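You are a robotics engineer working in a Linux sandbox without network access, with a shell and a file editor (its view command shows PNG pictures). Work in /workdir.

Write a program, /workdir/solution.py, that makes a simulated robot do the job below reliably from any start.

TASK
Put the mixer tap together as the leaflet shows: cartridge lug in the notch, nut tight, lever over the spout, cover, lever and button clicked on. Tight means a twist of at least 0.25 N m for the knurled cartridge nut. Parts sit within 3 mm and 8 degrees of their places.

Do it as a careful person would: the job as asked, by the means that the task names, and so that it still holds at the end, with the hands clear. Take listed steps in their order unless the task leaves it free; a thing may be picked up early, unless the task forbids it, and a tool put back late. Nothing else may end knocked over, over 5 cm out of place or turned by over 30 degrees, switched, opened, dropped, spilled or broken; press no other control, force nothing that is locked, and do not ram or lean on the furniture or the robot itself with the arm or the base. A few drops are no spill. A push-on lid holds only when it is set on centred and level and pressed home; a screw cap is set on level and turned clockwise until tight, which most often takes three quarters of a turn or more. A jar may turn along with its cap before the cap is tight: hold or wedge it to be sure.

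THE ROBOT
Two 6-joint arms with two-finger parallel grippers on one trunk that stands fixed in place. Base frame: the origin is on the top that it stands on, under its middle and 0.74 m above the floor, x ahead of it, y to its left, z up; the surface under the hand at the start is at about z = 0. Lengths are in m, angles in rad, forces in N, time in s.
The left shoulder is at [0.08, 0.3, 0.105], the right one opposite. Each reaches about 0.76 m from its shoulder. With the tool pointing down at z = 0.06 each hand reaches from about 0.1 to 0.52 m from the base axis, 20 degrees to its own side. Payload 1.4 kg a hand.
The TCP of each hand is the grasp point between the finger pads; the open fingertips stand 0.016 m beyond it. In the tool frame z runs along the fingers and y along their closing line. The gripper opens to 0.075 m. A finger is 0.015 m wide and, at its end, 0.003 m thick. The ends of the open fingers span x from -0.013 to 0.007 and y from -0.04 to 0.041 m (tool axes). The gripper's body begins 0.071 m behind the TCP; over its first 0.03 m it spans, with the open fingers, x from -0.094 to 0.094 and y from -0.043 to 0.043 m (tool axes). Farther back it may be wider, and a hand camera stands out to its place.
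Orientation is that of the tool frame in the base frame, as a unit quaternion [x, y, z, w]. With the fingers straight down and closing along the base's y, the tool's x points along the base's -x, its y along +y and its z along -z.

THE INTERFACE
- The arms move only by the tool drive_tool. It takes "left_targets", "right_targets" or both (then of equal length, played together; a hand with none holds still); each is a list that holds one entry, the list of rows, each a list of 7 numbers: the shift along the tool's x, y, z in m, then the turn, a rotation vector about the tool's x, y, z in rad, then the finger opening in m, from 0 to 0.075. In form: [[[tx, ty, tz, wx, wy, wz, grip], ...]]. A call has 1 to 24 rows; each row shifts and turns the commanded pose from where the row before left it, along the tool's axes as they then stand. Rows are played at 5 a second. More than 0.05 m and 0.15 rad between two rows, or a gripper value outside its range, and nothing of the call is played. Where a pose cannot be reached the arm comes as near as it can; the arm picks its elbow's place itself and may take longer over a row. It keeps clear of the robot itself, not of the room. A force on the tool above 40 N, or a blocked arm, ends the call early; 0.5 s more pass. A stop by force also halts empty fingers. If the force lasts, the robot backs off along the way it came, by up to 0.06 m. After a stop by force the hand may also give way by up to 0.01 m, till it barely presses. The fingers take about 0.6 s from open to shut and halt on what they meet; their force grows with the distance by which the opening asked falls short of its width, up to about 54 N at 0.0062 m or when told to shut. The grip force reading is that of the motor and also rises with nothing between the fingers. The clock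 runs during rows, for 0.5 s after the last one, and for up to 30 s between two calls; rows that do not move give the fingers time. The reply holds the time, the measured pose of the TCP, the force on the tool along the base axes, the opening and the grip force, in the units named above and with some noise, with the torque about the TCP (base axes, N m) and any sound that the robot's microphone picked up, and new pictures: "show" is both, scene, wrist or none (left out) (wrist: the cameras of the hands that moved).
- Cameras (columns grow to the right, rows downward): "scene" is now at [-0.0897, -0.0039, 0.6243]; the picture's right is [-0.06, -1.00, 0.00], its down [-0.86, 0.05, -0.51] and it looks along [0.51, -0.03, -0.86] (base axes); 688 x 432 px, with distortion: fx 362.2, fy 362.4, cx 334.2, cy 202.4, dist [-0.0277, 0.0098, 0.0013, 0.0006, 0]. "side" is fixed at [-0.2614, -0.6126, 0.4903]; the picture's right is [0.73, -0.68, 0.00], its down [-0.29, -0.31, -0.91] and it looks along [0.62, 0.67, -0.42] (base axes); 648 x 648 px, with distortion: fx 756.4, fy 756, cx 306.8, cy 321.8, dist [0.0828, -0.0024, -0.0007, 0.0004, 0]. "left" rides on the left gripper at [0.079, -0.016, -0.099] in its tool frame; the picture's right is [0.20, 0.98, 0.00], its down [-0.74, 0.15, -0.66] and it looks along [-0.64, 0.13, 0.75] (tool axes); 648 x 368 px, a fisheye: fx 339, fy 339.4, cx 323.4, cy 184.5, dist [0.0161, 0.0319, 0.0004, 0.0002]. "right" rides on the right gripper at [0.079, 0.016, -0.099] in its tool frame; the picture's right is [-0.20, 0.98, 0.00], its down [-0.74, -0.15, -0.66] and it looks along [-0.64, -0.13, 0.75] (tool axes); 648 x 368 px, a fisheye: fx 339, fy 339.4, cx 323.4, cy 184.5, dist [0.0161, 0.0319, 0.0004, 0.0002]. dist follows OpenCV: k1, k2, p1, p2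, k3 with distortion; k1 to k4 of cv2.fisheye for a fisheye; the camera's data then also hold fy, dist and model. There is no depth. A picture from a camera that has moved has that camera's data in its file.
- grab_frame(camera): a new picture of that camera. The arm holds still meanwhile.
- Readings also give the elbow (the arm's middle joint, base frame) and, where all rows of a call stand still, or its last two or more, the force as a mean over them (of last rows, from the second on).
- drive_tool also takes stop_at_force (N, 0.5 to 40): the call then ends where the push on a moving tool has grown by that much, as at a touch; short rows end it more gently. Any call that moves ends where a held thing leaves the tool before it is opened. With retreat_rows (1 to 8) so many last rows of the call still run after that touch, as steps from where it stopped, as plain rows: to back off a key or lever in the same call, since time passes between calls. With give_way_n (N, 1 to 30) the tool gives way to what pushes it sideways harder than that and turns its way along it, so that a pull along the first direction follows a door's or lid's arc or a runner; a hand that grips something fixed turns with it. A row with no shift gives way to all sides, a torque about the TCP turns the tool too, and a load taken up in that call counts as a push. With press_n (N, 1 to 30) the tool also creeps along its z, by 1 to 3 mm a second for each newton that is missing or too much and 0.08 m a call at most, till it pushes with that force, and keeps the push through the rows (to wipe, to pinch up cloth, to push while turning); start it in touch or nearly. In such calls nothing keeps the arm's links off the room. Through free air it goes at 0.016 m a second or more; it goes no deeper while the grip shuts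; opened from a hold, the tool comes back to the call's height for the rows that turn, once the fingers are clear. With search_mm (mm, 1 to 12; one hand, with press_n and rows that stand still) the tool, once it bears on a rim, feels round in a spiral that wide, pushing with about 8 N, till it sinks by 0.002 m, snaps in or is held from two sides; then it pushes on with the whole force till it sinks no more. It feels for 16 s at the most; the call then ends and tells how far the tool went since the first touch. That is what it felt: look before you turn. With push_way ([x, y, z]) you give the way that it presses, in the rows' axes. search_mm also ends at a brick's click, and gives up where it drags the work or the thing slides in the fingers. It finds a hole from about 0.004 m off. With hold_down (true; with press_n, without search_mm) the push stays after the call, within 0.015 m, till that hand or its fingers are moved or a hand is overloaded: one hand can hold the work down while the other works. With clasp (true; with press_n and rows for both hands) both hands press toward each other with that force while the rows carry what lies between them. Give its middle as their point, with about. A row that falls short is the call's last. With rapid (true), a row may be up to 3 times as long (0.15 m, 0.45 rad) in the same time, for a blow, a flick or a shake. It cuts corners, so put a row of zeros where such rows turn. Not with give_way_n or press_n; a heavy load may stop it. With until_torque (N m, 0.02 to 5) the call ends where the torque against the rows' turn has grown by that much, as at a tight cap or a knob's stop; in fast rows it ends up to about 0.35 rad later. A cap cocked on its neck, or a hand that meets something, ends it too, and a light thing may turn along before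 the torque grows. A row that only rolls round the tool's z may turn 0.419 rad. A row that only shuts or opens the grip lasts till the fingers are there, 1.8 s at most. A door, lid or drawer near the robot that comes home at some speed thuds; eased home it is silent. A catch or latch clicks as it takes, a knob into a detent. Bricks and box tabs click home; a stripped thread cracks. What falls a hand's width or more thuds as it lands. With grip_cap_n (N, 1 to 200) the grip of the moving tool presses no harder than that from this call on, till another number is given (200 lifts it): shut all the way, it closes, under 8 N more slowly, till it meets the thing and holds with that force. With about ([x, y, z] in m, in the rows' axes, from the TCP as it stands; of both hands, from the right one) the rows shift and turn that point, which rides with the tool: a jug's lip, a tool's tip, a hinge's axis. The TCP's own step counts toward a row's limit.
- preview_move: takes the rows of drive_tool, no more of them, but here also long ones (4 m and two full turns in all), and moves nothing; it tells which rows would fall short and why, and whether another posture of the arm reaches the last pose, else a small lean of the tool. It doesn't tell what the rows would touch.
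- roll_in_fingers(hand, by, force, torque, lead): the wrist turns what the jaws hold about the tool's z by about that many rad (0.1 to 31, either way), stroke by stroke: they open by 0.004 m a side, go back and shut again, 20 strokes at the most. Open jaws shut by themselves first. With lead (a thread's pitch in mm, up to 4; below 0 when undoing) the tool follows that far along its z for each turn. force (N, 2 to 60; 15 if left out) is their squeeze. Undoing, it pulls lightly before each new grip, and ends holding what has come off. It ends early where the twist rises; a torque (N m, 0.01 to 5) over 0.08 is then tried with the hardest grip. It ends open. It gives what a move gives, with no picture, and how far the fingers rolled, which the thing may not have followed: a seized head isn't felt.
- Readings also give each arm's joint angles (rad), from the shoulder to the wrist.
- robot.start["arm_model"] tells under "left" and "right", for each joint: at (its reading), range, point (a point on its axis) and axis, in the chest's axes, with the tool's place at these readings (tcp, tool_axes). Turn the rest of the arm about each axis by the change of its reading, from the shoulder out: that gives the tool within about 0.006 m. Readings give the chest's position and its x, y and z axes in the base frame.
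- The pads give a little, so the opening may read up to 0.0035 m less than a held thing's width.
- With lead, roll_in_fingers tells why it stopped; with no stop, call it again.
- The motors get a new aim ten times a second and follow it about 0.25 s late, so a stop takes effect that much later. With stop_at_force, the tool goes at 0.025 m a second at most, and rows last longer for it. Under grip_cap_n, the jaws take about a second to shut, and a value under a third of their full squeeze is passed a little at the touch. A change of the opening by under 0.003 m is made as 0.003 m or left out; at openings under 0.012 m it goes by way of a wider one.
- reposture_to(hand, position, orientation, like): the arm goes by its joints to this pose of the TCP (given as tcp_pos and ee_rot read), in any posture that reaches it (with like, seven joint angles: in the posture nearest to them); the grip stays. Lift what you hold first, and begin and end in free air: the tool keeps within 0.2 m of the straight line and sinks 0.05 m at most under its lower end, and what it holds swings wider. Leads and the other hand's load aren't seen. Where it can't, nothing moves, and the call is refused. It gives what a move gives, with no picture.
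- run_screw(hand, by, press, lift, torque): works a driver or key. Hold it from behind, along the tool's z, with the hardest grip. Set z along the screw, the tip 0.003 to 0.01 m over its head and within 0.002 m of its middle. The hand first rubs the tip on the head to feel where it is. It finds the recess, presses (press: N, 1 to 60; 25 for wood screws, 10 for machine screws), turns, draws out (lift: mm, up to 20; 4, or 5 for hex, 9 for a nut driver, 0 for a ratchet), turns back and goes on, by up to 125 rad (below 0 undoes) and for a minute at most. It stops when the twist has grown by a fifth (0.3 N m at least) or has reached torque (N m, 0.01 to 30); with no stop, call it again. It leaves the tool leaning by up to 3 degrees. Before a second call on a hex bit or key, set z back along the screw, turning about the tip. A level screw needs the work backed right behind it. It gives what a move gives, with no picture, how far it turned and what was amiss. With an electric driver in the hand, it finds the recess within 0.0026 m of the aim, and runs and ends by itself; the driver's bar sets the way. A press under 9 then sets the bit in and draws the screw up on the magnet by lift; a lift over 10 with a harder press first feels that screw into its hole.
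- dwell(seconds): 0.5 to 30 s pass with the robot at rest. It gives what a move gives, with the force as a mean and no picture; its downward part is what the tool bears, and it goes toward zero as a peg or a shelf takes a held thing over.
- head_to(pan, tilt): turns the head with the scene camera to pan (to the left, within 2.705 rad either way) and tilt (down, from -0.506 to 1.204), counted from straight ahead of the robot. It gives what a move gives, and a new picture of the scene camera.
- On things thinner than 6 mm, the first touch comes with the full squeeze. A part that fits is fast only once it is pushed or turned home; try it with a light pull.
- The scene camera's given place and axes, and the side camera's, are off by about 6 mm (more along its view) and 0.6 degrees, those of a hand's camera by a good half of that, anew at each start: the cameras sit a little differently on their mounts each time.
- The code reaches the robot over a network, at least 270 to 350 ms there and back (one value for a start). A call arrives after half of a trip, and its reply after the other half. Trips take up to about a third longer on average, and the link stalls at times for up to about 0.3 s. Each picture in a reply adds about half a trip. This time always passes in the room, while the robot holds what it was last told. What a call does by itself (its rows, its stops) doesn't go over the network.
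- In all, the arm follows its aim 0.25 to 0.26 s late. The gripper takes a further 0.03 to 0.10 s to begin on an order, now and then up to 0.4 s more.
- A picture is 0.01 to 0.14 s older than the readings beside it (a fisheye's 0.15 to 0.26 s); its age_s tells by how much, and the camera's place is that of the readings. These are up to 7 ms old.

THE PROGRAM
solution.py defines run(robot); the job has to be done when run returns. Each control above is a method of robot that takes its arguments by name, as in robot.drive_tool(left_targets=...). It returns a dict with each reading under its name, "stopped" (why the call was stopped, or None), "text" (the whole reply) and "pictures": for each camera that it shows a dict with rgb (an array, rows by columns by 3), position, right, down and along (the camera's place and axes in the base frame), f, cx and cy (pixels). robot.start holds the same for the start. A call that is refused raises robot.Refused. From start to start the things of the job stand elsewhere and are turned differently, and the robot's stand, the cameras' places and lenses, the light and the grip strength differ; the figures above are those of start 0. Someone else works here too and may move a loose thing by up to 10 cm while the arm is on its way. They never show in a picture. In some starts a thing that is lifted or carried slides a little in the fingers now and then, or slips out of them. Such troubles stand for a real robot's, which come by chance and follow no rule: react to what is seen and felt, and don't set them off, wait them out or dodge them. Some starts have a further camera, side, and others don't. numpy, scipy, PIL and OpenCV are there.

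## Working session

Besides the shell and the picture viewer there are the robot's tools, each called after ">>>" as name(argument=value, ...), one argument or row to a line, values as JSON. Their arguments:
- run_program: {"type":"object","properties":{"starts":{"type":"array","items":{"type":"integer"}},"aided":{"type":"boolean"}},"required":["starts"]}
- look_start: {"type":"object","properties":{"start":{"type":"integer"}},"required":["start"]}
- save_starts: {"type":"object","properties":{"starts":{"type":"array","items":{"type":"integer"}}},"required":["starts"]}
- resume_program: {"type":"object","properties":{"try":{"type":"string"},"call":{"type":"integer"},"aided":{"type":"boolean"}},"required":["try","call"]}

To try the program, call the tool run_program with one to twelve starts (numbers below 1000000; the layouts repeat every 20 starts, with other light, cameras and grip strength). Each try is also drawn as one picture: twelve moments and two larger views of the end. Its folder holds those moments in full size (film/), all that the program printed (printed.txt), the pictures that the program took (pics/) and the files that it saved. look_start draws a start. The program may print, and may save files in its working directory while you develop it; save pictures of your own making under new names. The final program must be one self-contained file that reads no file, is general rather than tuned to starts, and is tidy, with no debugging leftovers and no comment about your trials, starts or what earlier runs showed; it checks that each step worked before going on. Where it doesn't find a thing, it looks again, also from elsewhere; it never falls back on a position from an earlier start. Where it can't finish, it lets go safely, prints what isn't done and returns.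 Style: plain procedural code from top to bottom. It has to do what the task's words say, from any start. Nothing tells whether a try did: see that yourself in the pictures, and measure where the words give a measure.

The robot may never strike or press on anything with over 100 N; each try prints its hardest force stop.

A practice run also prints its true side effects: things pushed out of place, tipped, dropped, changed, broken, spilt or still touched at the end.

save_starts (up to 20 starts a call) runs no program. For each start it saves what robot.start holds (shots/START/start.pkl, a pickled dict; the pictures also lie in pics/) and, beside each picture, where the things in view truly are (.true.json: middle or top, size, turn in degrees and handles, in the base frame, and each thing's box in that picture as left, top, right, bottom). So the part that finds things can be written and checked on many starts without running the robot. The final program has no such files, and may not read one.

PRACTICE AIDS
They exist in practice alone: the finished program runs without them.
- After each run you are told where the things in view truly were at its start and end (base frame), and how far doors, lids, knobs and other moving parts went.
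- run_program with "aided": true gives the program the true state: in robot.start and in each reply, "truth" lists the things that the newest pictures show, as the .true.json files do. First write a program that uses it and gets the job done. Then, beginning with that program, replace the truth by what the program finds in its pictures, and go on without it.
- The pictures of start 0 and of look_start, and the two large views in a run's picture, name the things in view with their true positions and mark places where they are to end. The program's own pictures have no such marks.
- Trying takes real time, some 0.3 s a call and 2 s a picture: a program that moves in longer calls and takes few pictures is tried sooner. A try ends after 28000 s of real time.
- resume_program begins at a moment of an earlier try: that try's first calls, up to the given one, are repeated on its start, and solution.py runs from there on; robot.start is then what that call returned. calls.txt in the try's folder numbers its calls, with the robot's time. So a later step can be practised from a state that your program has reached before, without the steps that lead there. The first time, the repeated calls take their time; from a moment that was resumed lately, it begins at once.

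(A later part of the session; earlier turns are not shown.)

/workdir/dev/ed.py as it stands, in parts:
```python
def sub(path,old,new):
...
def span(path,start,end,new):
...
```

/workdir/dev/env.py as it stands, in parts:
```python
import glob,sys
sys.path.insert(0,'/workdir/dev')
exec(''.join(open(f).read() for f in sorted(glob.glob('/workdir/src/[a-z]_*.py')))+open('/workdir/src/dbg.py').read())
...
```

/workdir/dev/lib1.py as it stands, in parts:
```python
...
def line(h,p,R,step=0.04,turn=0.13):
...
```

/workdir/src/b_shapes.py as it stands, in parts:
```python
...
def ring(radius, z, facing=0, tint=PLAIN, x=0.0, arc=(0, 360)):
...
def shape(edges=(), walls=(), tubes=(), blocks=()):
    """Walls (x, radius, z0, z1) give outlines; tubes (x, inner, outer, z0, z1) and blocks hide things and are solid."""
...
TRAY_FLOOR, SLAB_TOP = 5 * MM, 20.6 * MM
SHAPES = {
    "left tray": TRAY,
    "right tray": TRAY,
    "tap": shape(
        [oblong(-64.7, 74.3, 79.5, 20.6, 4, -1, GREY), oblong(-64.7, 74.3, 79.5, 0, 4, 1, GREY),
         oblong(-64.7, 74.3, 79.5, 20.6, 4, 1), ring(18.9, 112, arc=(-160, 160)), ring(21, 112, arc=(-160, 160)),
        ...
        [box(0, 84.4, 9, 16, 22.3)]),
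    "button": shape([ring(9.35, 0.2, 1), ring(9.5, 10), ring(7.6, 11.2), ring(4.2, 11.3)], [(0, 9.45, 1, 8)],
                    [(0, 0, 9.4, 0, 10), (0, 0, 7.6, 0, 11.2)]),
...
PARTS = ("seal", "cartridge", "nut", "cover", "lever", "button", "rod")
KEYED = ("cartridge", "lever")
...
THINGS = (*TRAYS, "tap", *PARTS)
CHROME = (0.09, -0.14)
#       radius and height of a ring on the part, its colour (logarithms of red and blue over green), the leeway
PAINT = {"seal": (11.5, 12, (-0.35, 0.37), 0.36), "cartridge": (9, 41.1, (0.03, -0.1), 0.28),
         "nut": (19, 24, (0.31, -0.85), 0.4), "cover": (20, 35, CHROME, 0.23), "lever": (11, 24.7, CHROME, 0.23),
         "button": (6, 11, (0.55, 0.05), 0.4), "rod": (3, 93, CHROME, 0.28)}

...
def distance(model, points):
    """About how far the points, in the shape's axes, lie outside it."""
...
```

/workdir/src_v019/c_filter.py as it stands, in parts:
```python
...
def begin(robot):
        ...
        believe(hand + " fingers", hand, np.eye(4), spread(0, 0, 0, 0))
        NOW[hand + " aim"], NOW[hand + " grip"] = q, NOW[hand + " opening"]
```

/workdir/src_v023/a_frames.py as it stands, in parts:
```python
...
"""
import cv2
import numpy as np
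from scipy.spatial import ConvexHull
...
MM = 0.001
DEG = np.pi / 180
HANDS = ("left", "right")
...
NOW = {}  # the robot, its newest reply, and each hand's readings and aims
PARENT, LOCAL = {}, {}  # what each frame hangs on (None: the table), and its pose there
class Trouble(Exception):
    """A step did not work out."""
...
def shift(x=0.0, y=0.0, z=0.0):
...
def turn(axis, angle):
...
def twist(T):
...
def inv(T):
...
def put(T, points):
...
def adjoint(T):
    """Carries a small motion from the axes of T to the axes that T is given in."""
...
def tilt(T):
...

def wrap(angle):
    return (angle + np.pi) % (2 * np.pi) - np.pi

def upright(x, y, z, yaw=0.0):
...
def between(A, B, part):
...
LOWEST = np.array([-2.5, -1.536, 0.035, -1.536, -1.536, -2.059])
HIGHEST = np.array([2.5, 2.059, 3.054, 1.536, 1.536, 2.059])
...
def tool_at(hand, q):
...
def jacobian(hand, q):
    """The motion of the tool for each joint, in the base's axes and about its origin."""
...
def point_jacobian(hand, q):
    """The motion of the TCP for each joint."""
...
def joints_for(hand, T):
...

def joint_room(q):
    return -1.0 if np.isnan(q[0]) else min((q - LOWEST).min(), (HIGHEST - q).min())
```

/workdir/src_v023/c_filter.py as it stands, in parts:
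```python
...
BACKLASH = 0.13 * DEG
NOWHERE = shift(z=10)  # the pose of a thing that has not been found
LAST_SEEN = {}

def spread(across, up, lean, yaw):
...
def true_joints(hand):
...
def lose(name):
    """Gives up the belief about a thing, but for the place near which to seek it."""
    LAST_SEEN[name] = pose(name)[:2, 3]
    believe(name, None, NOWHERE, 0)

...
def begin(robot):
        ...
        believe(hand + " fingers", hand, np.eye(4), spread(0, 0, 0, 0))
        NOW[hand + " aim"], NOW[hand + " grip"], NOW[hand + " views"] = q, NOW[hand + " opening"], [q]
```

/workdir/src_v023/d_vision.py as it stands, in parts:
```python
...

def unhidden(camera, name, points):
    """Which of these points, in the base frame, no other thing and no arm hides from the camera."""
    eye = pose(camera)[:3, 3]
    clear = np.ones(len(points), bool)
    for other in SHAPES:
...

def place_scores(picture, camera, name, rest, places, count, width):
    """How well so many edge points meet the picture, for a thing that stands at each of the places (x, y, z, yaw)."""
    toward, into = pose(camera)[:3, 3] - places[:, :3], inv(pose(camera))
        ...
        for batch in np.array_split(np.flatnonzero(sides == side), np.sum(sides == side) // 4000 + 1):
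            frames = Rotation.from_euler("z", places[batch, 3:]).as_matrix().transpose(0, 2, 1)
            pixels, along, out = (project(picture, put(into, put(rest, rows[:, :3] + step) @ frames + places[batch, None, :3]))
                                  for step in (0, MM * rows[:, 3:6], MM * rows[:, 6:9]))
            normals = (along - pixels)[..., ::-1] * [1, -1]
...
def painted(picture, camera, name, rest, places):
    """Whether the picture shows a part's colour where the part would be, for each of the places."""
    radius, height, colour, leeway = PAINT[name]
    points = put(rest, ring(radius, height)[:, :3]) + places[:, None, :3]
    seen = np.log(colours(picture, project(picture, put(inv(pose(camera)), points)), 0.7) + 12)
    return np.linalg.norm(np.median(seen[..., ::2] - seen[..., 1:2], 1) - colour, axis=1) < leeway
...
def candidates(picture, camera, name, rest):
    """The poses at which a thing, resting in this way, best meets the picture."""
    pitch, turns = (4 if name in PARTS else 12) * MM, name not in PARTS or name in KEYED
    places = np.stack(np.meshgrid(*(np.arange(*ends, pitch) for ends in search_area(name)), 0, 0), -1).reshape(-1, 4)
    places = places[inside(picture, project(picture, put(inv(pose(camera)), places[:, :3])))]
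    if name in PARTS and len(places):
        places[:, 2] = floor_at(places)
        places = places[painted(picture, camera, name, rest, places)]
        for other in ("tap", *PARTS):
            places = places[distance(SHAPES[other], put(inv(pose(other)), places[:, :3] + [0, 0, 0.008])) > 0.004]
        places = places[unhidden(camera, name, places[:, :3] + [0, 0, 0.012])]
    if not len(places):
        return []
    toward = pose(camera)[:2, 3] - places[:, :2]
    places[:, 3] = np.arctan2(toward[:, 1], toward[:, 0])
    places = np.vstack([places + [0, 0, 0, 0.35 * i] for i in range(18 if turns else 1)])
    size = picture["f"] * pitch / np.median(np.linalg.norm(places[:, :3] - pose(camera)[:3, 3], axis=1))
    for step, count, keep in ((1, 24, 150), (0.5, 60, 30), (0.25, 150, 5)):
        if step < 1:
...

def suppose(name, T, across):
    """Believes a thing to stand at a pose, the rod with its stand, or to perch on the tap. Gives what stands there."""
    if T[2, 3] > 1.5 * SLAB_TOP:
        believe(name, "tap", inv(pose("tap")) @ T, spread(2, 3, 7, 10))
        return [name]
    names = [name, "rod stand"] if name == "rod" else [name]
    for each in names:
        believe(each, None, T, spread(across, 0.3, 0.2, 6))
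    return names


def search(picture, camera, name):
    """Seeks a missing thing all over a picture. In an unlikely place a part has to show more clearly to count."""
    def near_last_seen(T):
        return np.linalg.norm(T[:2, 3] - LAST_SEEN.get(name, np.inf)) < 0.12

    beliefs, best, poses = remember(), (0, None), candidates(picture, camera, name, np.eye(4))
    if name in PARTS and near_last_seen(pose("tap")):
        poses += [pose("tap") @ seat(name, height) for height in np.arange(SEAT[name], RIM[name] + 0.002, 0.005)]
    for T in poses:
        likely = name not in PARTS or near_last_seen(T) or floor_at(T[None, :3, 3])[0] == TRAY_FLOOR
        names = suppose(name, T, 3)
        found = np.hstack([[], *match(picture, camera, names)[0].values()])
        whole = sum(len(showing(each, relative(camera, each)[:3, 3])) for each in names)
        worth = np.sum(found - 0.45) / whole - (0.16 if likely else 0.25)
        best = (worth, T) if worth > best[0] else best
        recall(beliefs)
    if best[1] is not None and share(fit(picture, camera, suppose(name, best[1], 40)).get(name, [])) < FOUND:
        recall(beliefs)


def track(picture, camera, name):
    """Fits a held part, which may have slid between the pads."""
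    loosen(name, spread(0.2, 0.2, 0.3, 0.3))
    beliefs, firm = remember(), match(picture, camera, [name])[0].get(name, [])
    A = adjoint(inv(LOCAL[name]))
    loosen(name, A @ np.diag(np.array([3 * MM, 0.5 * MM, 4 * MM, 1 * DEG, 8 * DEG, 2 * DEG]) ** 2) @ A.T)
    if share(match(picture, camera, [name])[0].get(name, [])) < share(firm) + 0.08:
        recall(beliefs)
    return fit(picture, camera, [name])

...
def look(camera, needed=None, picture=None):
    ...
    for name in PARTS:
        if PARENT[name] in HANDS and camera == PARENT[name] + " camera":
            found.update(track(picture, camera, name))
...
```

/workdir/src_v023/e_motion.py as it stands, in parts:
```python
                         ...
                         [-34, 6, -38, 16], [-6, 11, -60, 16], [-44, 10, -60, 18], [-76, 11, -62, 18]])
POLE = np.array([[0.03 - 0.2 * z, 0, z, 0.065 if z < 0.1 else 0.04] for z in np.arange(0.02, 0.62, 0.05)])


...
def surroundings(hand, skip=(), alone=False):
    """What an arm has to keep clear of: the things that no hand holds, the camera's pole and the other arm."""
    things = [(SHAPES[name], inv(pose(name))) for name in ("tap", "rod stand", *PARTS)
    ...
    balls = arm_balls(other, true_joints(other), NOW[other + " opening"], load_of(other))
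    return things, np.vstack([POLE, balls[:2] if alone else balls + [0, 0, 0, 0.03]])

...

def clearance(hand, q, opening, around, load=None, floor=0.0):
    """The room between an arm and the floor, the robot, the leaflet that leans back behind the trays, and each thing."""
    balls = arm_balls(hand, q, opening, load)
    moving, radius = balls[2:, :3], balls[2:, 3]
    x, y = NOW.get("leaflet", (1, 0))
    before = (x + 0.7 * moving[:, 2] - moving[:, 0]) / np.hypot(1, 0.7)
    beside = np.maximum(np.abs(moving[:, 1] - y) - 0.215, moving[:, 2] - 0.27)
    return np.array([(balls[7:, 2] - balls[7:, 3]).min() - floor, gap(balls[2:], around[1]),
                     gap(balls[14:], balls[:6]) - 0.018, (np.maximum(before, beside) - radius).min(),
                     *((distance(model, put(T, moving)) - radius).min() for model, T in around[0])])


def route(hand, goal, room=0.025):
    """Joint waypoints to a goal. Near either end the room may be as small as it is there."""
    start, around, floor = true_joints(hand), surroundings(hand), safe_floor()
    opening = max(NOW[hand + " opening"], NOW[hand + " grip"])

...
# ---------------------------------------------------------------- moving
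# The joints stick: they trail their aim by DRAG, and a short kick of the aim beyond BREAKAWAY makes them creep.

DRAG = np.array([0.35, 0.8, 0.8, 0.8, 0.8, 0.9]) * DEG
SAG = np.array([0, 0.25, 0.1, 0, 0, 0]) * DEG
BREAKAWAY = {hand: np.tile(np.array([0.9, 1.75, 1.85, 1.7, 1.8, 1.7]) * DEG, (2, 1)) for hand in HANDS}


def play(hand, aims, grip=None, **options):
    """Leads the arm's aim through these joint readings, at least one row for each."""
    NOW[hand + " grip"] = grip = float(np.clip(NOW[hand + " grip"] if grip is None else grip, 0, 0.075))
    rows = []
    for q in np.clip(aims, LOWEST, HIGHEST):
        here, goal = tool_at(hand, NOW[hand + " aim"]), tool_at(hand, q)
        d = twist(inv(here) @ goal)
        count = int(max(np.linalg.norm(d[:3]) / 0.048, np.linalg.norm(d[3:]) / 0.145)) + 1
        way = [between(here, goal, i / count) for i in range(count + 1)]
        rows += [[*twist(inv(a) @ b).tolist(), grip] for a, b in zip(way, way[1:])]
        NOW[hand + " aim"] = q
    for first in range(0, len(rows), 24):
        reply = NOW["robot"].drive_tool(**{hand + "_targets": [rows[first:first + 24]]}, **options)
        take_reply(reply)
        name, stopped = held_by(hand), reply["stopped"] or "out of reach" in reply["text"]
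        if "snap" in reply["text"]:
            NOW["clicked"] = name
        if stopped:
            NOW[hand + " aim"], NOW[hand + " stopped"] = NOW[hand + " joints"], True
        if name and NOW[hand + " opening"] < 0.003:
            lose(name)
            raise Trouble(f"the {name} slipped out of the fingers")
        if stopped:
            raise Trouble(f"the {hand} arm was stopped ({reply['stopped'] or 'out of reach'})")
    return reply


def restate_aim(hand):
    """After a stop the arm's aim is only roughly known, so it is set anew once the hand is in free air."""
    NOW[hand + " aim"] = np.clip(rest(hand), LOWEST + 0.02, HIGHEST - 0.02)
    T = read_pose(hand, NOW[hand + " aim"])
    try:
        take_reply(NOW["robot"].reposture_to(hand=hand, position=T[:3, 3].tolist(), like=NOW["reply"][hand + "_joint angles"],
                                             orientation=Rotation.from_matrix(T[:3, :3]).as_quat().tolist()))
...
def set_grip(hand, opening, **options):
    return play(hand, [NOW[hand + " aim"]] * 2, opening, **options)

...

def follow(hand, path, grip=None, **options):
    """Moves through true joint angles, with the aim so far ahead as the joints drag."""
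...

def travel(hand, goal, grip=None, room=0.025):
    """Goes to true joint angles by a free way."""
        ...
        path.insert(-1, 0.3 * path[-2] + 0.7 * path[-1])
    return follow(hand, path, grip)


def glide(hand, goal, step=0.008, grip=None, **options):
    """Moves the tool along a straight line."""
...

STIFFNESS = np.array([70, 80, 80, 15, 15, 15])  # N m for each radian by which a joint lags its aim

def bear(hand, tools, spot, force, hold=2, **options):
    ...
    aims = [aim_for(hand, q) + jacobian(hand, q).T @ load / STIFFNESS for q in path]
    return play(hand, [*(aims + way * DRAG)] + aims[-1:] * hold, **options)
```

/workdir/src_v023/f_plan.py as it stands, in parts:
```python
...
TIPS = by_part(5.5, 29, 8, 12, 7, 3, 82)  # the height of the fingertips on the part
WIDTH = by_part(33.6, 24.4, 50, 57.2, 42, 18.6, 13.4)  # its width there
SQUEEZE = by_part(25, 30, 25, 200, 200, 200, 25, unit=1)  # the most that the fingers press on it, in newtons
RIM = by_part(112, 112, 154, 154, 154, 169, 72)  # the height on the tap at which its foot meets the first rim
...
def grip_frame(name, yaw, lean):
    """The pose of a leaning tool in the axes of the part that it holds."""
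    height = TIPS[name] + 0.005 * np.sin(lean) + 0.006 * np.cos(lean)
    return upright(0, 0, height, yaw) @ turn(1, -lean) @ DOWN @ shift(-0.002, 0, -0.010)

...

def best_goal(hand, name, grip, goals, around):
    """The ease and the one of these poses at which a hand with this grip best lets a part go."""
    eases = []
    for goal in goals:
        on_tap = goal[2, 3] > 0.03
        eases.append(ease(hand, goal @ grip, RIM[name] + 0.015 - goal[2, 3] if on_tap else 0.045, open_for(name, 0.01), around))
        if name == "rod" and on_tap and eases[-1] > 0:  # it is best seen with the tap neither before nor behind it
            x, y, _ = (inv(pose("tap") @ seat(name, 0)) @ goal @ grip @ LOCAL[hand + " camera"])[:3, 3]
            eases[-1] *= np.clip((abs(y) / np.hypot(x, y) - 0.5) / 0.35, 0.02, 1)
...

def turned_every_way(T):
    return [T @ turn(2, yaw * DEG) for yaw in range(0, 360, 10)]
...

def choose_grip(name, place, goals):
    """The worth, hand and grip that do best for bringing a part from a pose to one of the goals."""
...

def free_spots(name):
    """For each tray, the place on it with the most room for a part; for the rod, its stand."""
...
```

```bash
cd /workdir; cat > /tmp/e.py <<'EOF'
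import sys; sys.path.insert(0,'/workdir/dev')
from ed import *
# ---- frames
sub('a_frames.py','import cv2\n','from contextlib import suppress\n\nimport cv2\n')
sub('a_frames.py','''def joint_room(q):''','''def joints_near(hand, T):
    """The joint angles of a tool pose. Where it is too high for the wrist, the tool leans out as little as will do."""
    x, y, _ = (T - LOCAL[hand + " shoulder"])[:3, 3]
    pivot = upright(*T[:3, 3], np.arctan2(y, x))
    for lean in np.arange(0, 31, 2) * DEG:
        q = joints_for(hand, pivot @ turn(1, -lean) @ inv(pivot) @ T)
        if q[3] < HIGHEST[3] - 0.03:
            break
    return q


def joint_room(q):''')
sub('a_frames.py','''def wrap(angle):''','''def lying(T):
    return tilt(T) > 45 * DEG


def wrap(angle):''')
# ---- shapes
sub('b_shapes.py','shape([ring(9.35, 0.2, 1), ring(9.5, 10), ring(7.6, 11.2), ring(4.2, 11.3)], [(0, 9.45, 1, 8)],','shape([ring(9.45, 0.2, 1), ring(9.6, 10), ring(7.7, 11.2), ring(4.25, 11.3)], [(0, 9.5, 1, 8)],')
sub('b_shapes.py','"cartridge": (9, 41.1,','"cartridge": (8, 34,')
sub('b_shapes.py','"rod": (3, 93, CHROME, 0.28)}','''"rod": (3, 88, CHROME, 0.28)}


def on_its_side(name):
    """The pose of a round part that lies along x with its middle over the origin."""
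    tubes = SHAPES[name]["tubes"]
    return shift(-tubes[:, 4].max() / 2, 0, tubes[:, 2].max()) @ turn(1, np.pi / 2)''')
# ---- filter
sub('c_filter.py','LAST_SEEN = {}','LOST_AT = {name: [] for name in THINGS}')
sub('c_filter.py','    LAST_SEEN[name] = pose(name)[:2, 3]\n','    LOST_AT[name].append(pose(name)[:3, 3])\n')
sub('c_filter.py','''        NOW[hand + " aim"], NOW[hand + " grip"], NOW[hand + " views"] = q, NOW[hand + " opening"], [q]''',
'''        NOW[hand + " aim"], NOW[hand + " grip"] = q, NOW[hand + " opening"]
        NOW[hand + " views"], NOW[hand + " barred"] = [q], []''')
# ---- vision
sub('d_vision.py','''def unhidden(camera, name, points):
    """Which of these points, in the base frame, no other thing and no arm hides from the camera."""
    eye = pose(camera)[:3, 3]
''','''def unhidden(camera, name, points, eye=None):
    """Which of these points no other thing and no arm hides from the camera, where it is or from another place."""
    eye = pose(camera)[:3, 3] if eye is None else eye
''')
sub('d_vision.py','''    pitch, turns = (4 if name in PARTS else 12) * MM, name not in PARTS or name in KEYED''','''    pitch, turns = (4 if name in PARTS else 12) * MM, name not in PARTS or name in KEYED or lying(rest)''')
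span('d_vision.py','    if name in PARTS and len(places):\n        places[:, 2]','    for step, count, keep','''    if name in PARTS and len(places):
        places[:, 2] = floor_at(places)
        for other in ("tap", *PARTS):
            places = places[distance(SHAPES[other], put(inv(pose(other)), places[:, :3] + [0, 0, 0.008])) > 0.004]
        places = places[unhidden(camera, name, places[:, :3] + [0, 0, 0.012])]
    toward = pose(camera)[:2, 3] - places[:, :2]
    places[:, 3] = np.arctan2(toward[:, 1], toward[:, 0])
    places = [places + [0, 0, 0, 0.35 * i] for i in range(18 if turns else 1)]
    places = np.vstack([some[painted(picture, camera, name, rest, some)] for some in places])
    if not len(places):
        return []
    size = picture["f"] * pitch / np.median(np.linalg.norm(places[:, :3] - pose(camera)[:3, 3], axis=1))
''')
sub('d_vision.py','''    radius, height, colour, leeway = PAINT[name]
    points = put(rest, ring(radius, height)[:, :3]) + places[:, None, :3]
''','''    if name not in PAINT or not len(places):
        return np.ones(len(places), bool)
    radius, height, colour, leeway = PAINT[name]
    points = placed(put(rest, ring(radius, height)[::2, :3]), places)
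''')
sub('d_vision.py','''def place_scores(''','''def placed(points, places):
    """The points, turned and shifted to each of the places (x, y, z, yaw)."""
    return points @ Rotation.from_euler("z", places[:, 3:]).as_matrix().transpose(0, 2, 1) + places[:, None, :3]


def place_scores(''')
sub('d_vision.py','for a thing that stands at each of the places (x, y, z, yaw)."""','for a thing that rests at each of the places."""')
sub('d_vision.py','''            frames = Rotation.from_euler("z", places[batch, 3:]).as_matrix().transpose(0, 2, 1)
            pixels, along, out = (project(picture, put(into, put(rest, rows[:, :3] + step) @ frames + places[batch, None, :3]))
''','''            pixels, along, out = (project(picture, put(into, placed(put(rest, rows[:, :3] + step), places[batch])))
''')
span('d_vision.py','def suppose(','def track(','''def suppose(name, T, across):
    """Believes a thing to lie, to perch on the tap or to stand (the rod in its stand) at a pose. Gives what is there."""
    if lying(T):
        A = adjoint(inv(T) @ shift(*T[:3, 3]))
        believe(name, None, T, A @ spread(across, 3, 4, 6) @ A.T)
    elif T[2, 3] > 1.5 * SLAB_TOP:
        believe(name, "tap", inv(pose("tap")) @ T, spread(2, 3, 7, 10))
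    else:
        names = [name, "rod stand"] if name == "rod" else [name]
        for each in names:
            believe(each, None, T, spread(across, 0.3, 0.2, 6))
        return names
    return [name]


def search(picture, camera, name):
    """Seeks a missing thing all over a picture.

    A part has to show more clearly in an unlikely place, and where it was believed to be in vain before.
    """
    def near_loss(T):
        return any(np.linalg.norm(T[:2, 3] - place[:2]) < 0.12 for place in LOST_AT[name])

    beliefs, best, poses = remember(), (0, None), candidates(picture, camera, name, np.eye(4))
    if name in PARTS and name != "lever" and LOST_AT[name]:
        poses += candidates(picture, camera, name, on_its_side(name))
    if name in PARTS and near_loss(pose("tap")):
        poses += [pose("tap") @ seat(name, height) for height in np.arange(SEAT[name], RIM[name] + 0.002, 0.005)]
    for T in poses:
        likely = name not in PARTS or near_loss(T) or floor_at(T[None, :3, 3])[0] == TRAY_FLOOR
        in_vain = sum(np.linalg.norm(T[:3, 3] - place) < 0.02 for place in LOST_AT[name][1:])
        names = suppose(name, T, 3)
        found = np.hstack([[], *match(picture, camera, names)[0].values()])
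        whole = sum(len(showing(each, relative(camera, each)[:3, 3])) for each in names)
        worth = np.sum(found - 0.45) / whole - (0.16 if likely else 0.25) - 0.02 * in_vain
        best = (worth, T) if worth > best[0] else best
        recall(beliefs)
    if best[1] is not None and share(fit(picture, camera, suppose(name, best[1], 40)).get(name, [])) < FOUND:
        recall(beliefs)


''')
sub('d_vision.py','''        if PARENT[name] in HANDS and camera == PARENT[name] + " camera":''','''        if PARENT[name] in HANDS and camera != "scene camera":''')
# ---- motion
sub('e_motion.py','''POLE = np.array([[0.03 - 0.2 * z, 0, z, 0.065 if z < 0.1 else 0.04] for z in np.arange(0.02, 0.62, 0.05)])''',
'''POLE = np.array([[0.03 - 0.2 * z, 0, z, 0.065 if z < 0.1 else 0.04] for z in np.arange(0.02, 0.62, 0.05)])
FOOT_PLATES = np.array([[0.07, y + aside, 0.04, 0.055] for y in (-0.3, 0.3) for aside in (-0.08, 0, 0.08)])''')
sub('e_motion.py','''the things that no hand holds, the camera's pole and the other arm."""''','''the things that no hand holds, the robot's trunk and the other arm."""''')
sub('e_motion.py','np.vstack([POLE, balls[:2]','np.vstack([POLE, FOOT_PLATES, balls[:2]')
span('e_motion.py','def clearance(','def route(','''def clearance(hand, q, opening, around, load=None, floor=0.0):
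    """The room between an arm and: the floor (for all but the fingertips, a tray's rim), the robot, the postures that
    the robot would not take, the leaflet that leans back behind the trays, and each thing."""
    balls = arm_balls(hand, q, opening, load)
    moving, radius = balls[5:, :3], balls[5:, 3]
    rim = 0.013 * (np.linalg.norm(moving - tool_at(hand, q)[:3, 3], axis=1) > 0.04 + opening / 4)
    x, y = NOW.get("leaflet", (1, 0))
    before = (x + 0.7 * moving[:, 2] - moving[:, 0]) / np.hypot(1, 0.7)
    beside = np.maximum(np.abs(moving[:, 1] - y) - 0.215, moving[:, 2] - 0.27)
    return np.array([(moving[:, 2] - radius - rim).min() - floor, gap(balls[5:], around[1]), gap(balls[14:], balls[:6]) - 0.018,
                     min((0.3 * np.abs(q - barred).max() - 0.04 for barred in NOW[hand + " barred"]), default=1),
                     (np.maximum(before, beside) - radius).min(),
                     *((distance(model, put(T, moving)) - radius).min() for model, T in around[0])])


''')
span('e_motion.py','# The joints stick:','def restate_aim','''# The joints stick: they trail their aim by DRAG, and a short kick of the aim beyond BREAKAWAY makes them creep.
# Both grow with the lever of the arm's weight.

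DRAG = np.array([0.45, 1.0, 0.9, 0.95, 0.95, 1.05]) * DEG
SAG = np.array([0, 0.25, 0.1, 0, 0, 0]) * DEG
BREAKAWAY = {hand: np.array([[1.05, 2.25, 1.9, 1.8, 1.55, 1.4], [0.9, 2.05, 1.55, 1.3, 1.55, 1.45]]) * DEG for hand in HANDS}


def extra_lever(hand, q):
    """How much farther than usual the TCP stands out from each joint."""
    return -point_jacobian(hand, q)[2] - [0, 0.33, 0.28, 0.04, 0, 0]


def drag(hand, q):
    return np.maximum(DRAG + extra_lever(hand, q) * [0, 3.3 * DEG, 0, 0, 0, 0], 0.4 * DEG)


def play(hand, aims, grip=None, **options):
    """Leads the arm's aim through these joint readings, at least one row for each."""
    NOW[hand + " grip"] = grip = float(np.clip(NOW[hand + " grip"] if grip is None else grip, 0, 0.075))
    rows = []
    for q in np.clip(aims, LOWEST, HIGHEST):
        here, goal = tool_at(hand, NOW[hand + " aim"]), tool_at(hand, q)
        d = twist(inv(here) @ goal)
        count = int(max(np.linalg.norm(d[:3]) / 0.048, np.linalg.norm(d[3:]) / 0.145)) + 1
        way = [between(here, goal, i / count) for i in range(count + 1)]
        rows += [[*twist(inv(a) @ b).tolist(), grip] for a, b in zip(way, way[1:])]
        NOW[hand + " aim"] = q
    for first in range(0, len(rows), 24):
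        reply = NOW["robot"].drive_tool(**{hand + "_targets": [rows[first:first + 24]]}, **options)
        take_reply(reply)
        name, fell_short = held_by(hand), "out of reach" in reply["text"]
        if "snap" in reply["text"]:
            NOW["clicked"] = name
        if fell_short:
            NOW[hand + " barred"].append(true_joints(hand))
        if fell_short or reply["stopped"]:
            NOW[hand + " aim"], NOW[hand + " stopped"] = NOW[hand + " joints"], True
            if name:
                take_reply(NOW["robot"].dwell(seconds=1.5))
        if name and NOW[hand + " opening"] < WIDTH[name] - 0.006:
            lose(name)
            raise Trouble(f"the {name} slipped out of the fingers")
        if fell_short or reply["stopped"]:
            raise Trouble(f"the {hand} arm was stopped ({reply['stopped'] or 'out of reach'})")


''')
sub('e_motion.py','    return play(hand, [NOW[hand + " aim"]] * 2, opening, **options)','    play(hand, [NOW[hand + " aim"]] * 2, opening, **options)')
span('e_motion.py','def follow(','def travel(','''def follow(hand, path, grip=None):
    """Moves through true joint angles, with the aim so far ahead as the joints drag. Where the arm then stands tells
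    where its aim really is."""
    if np.isnan(path).any():
        raise Trouble(f"the {hand} arm cannot reach there")
    way = np.clip(np.diff([true_joints(hand), *path], axis=0) / (0.15 * DEG), -1, 1)
    aims = np.array([aim_for(hand, q) for q in path]) + way * BACKLASH * np.eye(6)[0]
    leads = aims + way * drag(hand, path[-1])
    play(hand, [*leads, leads[-1], aims[-1]], grip)
    miss = np.clip(rest(hand) - aims[-1], -0.75 * DEG, 0.75 * DEG) * np.abs(way[-1])
    NOW[hand + " aim"] = NOW[hand + " aim"] + 0.22 * miss


''')
sub('e_motion.py','    return follow(hand, path, grip)','    follow(hand, path, grip)')
span('e_motion.py','def glide(','STIFFNESS =','''def glide(hand, goal, step=0.008):
    """Moves the tool along a straight line."""
    start = pose(hand)
    d = twist(inv(start) @ goal)
    count = int(max(np.linalg.norm(d[:3]) / step, np.linalg.norm(d[3:]) / 0.06)) + 1
    follow(hand, [joints_near(hand, between(start, goal, (i + 1) / count)) for i in range(count)])


def kick(hand, wanted):
    """Makes the joints creep by these small angles, and learns how hard each has to be kicked."""
    before, way = NOW[hand + " joints"], np.sign(wanted) * (np.abs(wanted) > 0.04 * DEG)
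    wanted *= min(1, 0.9 * DEG / np.abs(wanted).max())
    wanted[0] += abs(way[0]) * NOW[hand + " slack"] + way[0] * BACKLASH
    entry = (way > 0).astype(int), np.arange(6)
    needed = BREAKAWAY[hand][entry] + extra_lever(hand, before) * ([0, 6, 3, 6, 0, 0] - 3.5 * way) * DEG
    play(hand, [rest(hand) + way * np.maximum(needed, 0.5 * DEG) + np.abs(way) * wanted / 0.6, rest(hand) + wanted])
    short = way * (wanted - NOW[hand + " joints"] + before)
    BREAKAWAY[hand][entry] = np.clip(BREAKAWAY[hand][entry] + np.clip(0.5 * short, -0.3 * DEG, 0.12 * DEG), DRAG, 3.2 * DRAG)


def settle(hand, goal, within, rounds, point=np.eye(4)):
    """Creeps until a frame that rides on the tool has the goal pose, minding its place more than its turn.

    Gives how far it then is from there, in the base's axes.
    """
    for _ in range(rounds):
        here = pose(hand) @ point
        scale = np.array([1, 1, 0.7, 0.05, 0.05, 0.05])
        miss = twist(inv(here) @ goal) * scale
        if np.linalg.norm(miss) < within:
            break
        J = scale[:, None] * (adjoint(inv(here)) @ jacobian(hand, true_joints(hand)))
        cost = np.diag([0.02, 0.02, 0.02, 0.008, 0.008, 0.004]) * min(1, 1.5 * MM / np.linalg.norm(miss))
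        kick(hand, np.linalg.solve(J.T @ J + cost ** 2, J.T @ miss))
    return (pose(hand) @ point - goal)[:3, 3]


''')
sub('e_motion.py','    return play(hand, [*(aims + way * DRAG)] + aims[-1:] * hold, **options)','    play(hand, [*(aims + way * 0.85 * DRAG)] + aims[-1:] * hold, **options)')
# ---- plan
sub('f_plan.py','WIDTH = by_part(33.6, 24.4, 50, 57.2, 42, 18.6, 13.4)','WIDTH = by_part(34.5, 24.2, 50.4, 57.2, 42, 19, 13.4)')
sub('f_plan.py','SQUEEZE = by_part(25, 30, 25, 200, 200, 200, 25, unit=1)','SQUEEZE = by_part(25, 40, 25, 200, 200, 200, 200, unit=1)')
sub('f_plan.py','''    height = TIPS[name] + 0.005 * np.sin(lean) + 0.006 * np.cos(lean)
''','''    height = TIPS[name] + 0.005 * np.cos(lean) + max(0.0055 * np.sin(lean) + 0.001, -0.009 * np.sin(lean))
''')
span('f_plan.py','def best_goal(','def turned_every_way','''def best_goal(hand, name, grip, goals, around):
    """The ease and the one of these poses at which a hand with this grip best lets a part go."""
    eases = [ease(hand, goal @ grip, RIM[name] + 0.015 - goal[2, 3] if goal[2, 3] > 0.03 else 0.045, open_for(name, 0.01), around)
             for goal in goals]
    return max(eases), goals[int(np.argmax(eases))]


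''')
span('f_plan.py','def choose_grip(','def free_spots','''def grips(name, place):
    """The leans and grips for a part that has this pose. One that lies is taken slantwise from its top end, the
    fingertips clear of the floor, so that the hand can turn it upright."""
    if not lying(place):
        return [(lean, grip_frame(name, yaw, lean)) for lean in np.arange(10, 56, 5) * DEG
                for yaw in np.arange(0, 360, 10) * DEG if name != "lever" or abs(np.sin(yaw)) < 0.55]
    down, lift = np.arctan2(-place[2, 1], -place[2, 0]), inv(place) @ shift(z=max(0.011 - WIDTH[name] / 2, 0)) @ place
    return [(s * lean, lift @ grip_frame(name, down + np.pi * (s < 0), s * lean)) for lean in np.arange(45, 86, 5) * DEG for s in (-1, 1)]


def choose_grip(name, place, goals):
    """The worth, hand and grip that do best for bringing a part from a pose to one of the goals."""
    best = 0, None, None
    for hand in HANDS if goals else ():
        around, put_ease = surroundings(hand, skip=(name,), alone=True), {}
        for lean, grip in grips(name, place):
            take_ease = ease_to_take(hand, name, place @ grip, around)
            if take_ease > 0:
                if lean not in put_ease or name in KEYED:
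                    put_ease[lean] = best_goal(hand, name, grip, goals, around)[0]
                worth = min(take_ease, put_ease[lean]) + 0.1 * max(take_ease, put_ease[lean]) + 1.5 - abs(lean)
                if put_ease[lean] > 0 and worth > best[0]:
                    best = worth, hand, grip
    return best


''')
EOF
python3 /tmp/e.py; grep -n "LAST_SEEN\|settle(" src/*.py dev/env.py | cut -c1-140
```

```text
src/dbg.py:32:    return copy.deepcopy(dict(NOW={k:v for k,v in NOW.items() if k not in('robot','reply')},COVARIANCE=COVARIANCE,PARENT=PAREN
src/dbg.py:41:    for k in ('PARENT','LOCAL','JOINT_ERROR','BREAKAWAY','LAST_SEEN'): globals()[k].clear(); globals()[k].update(s.get(k,{}))
src/dbg.py:84:    if not missing(name): say('found',name,where(name),err(name),loud=name in LAST_SEEN)
src/e_motion.py:232:def settle(hand, goal, within, rounds, point=np.eye(4)):
src/g_steps.py:60:        if attempt < 3 and lost[0] in LAST_SEEN:
src/g_steps.py:61:            spot = LAST_SEEN[lost[0]]
src/g_steps.py:118:    settle(hand, tool(0), within=1.0 * MM, rounds=4)
src/g_steps.py:144:    settle(PARENT[name], goal, LOCAL[name], within, rounds)
src/g_steps.py:331:        settle(hand, nut_tool(yaw, lean), within=1.5 * MM, rounds=4)
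dev/env.py:13:    NOW.clear(); COVARIANCE[:]=0; PARENT.clear(); LOCAL.clear(); LAST_SEEN.clear(); DBG['truth']={}
```

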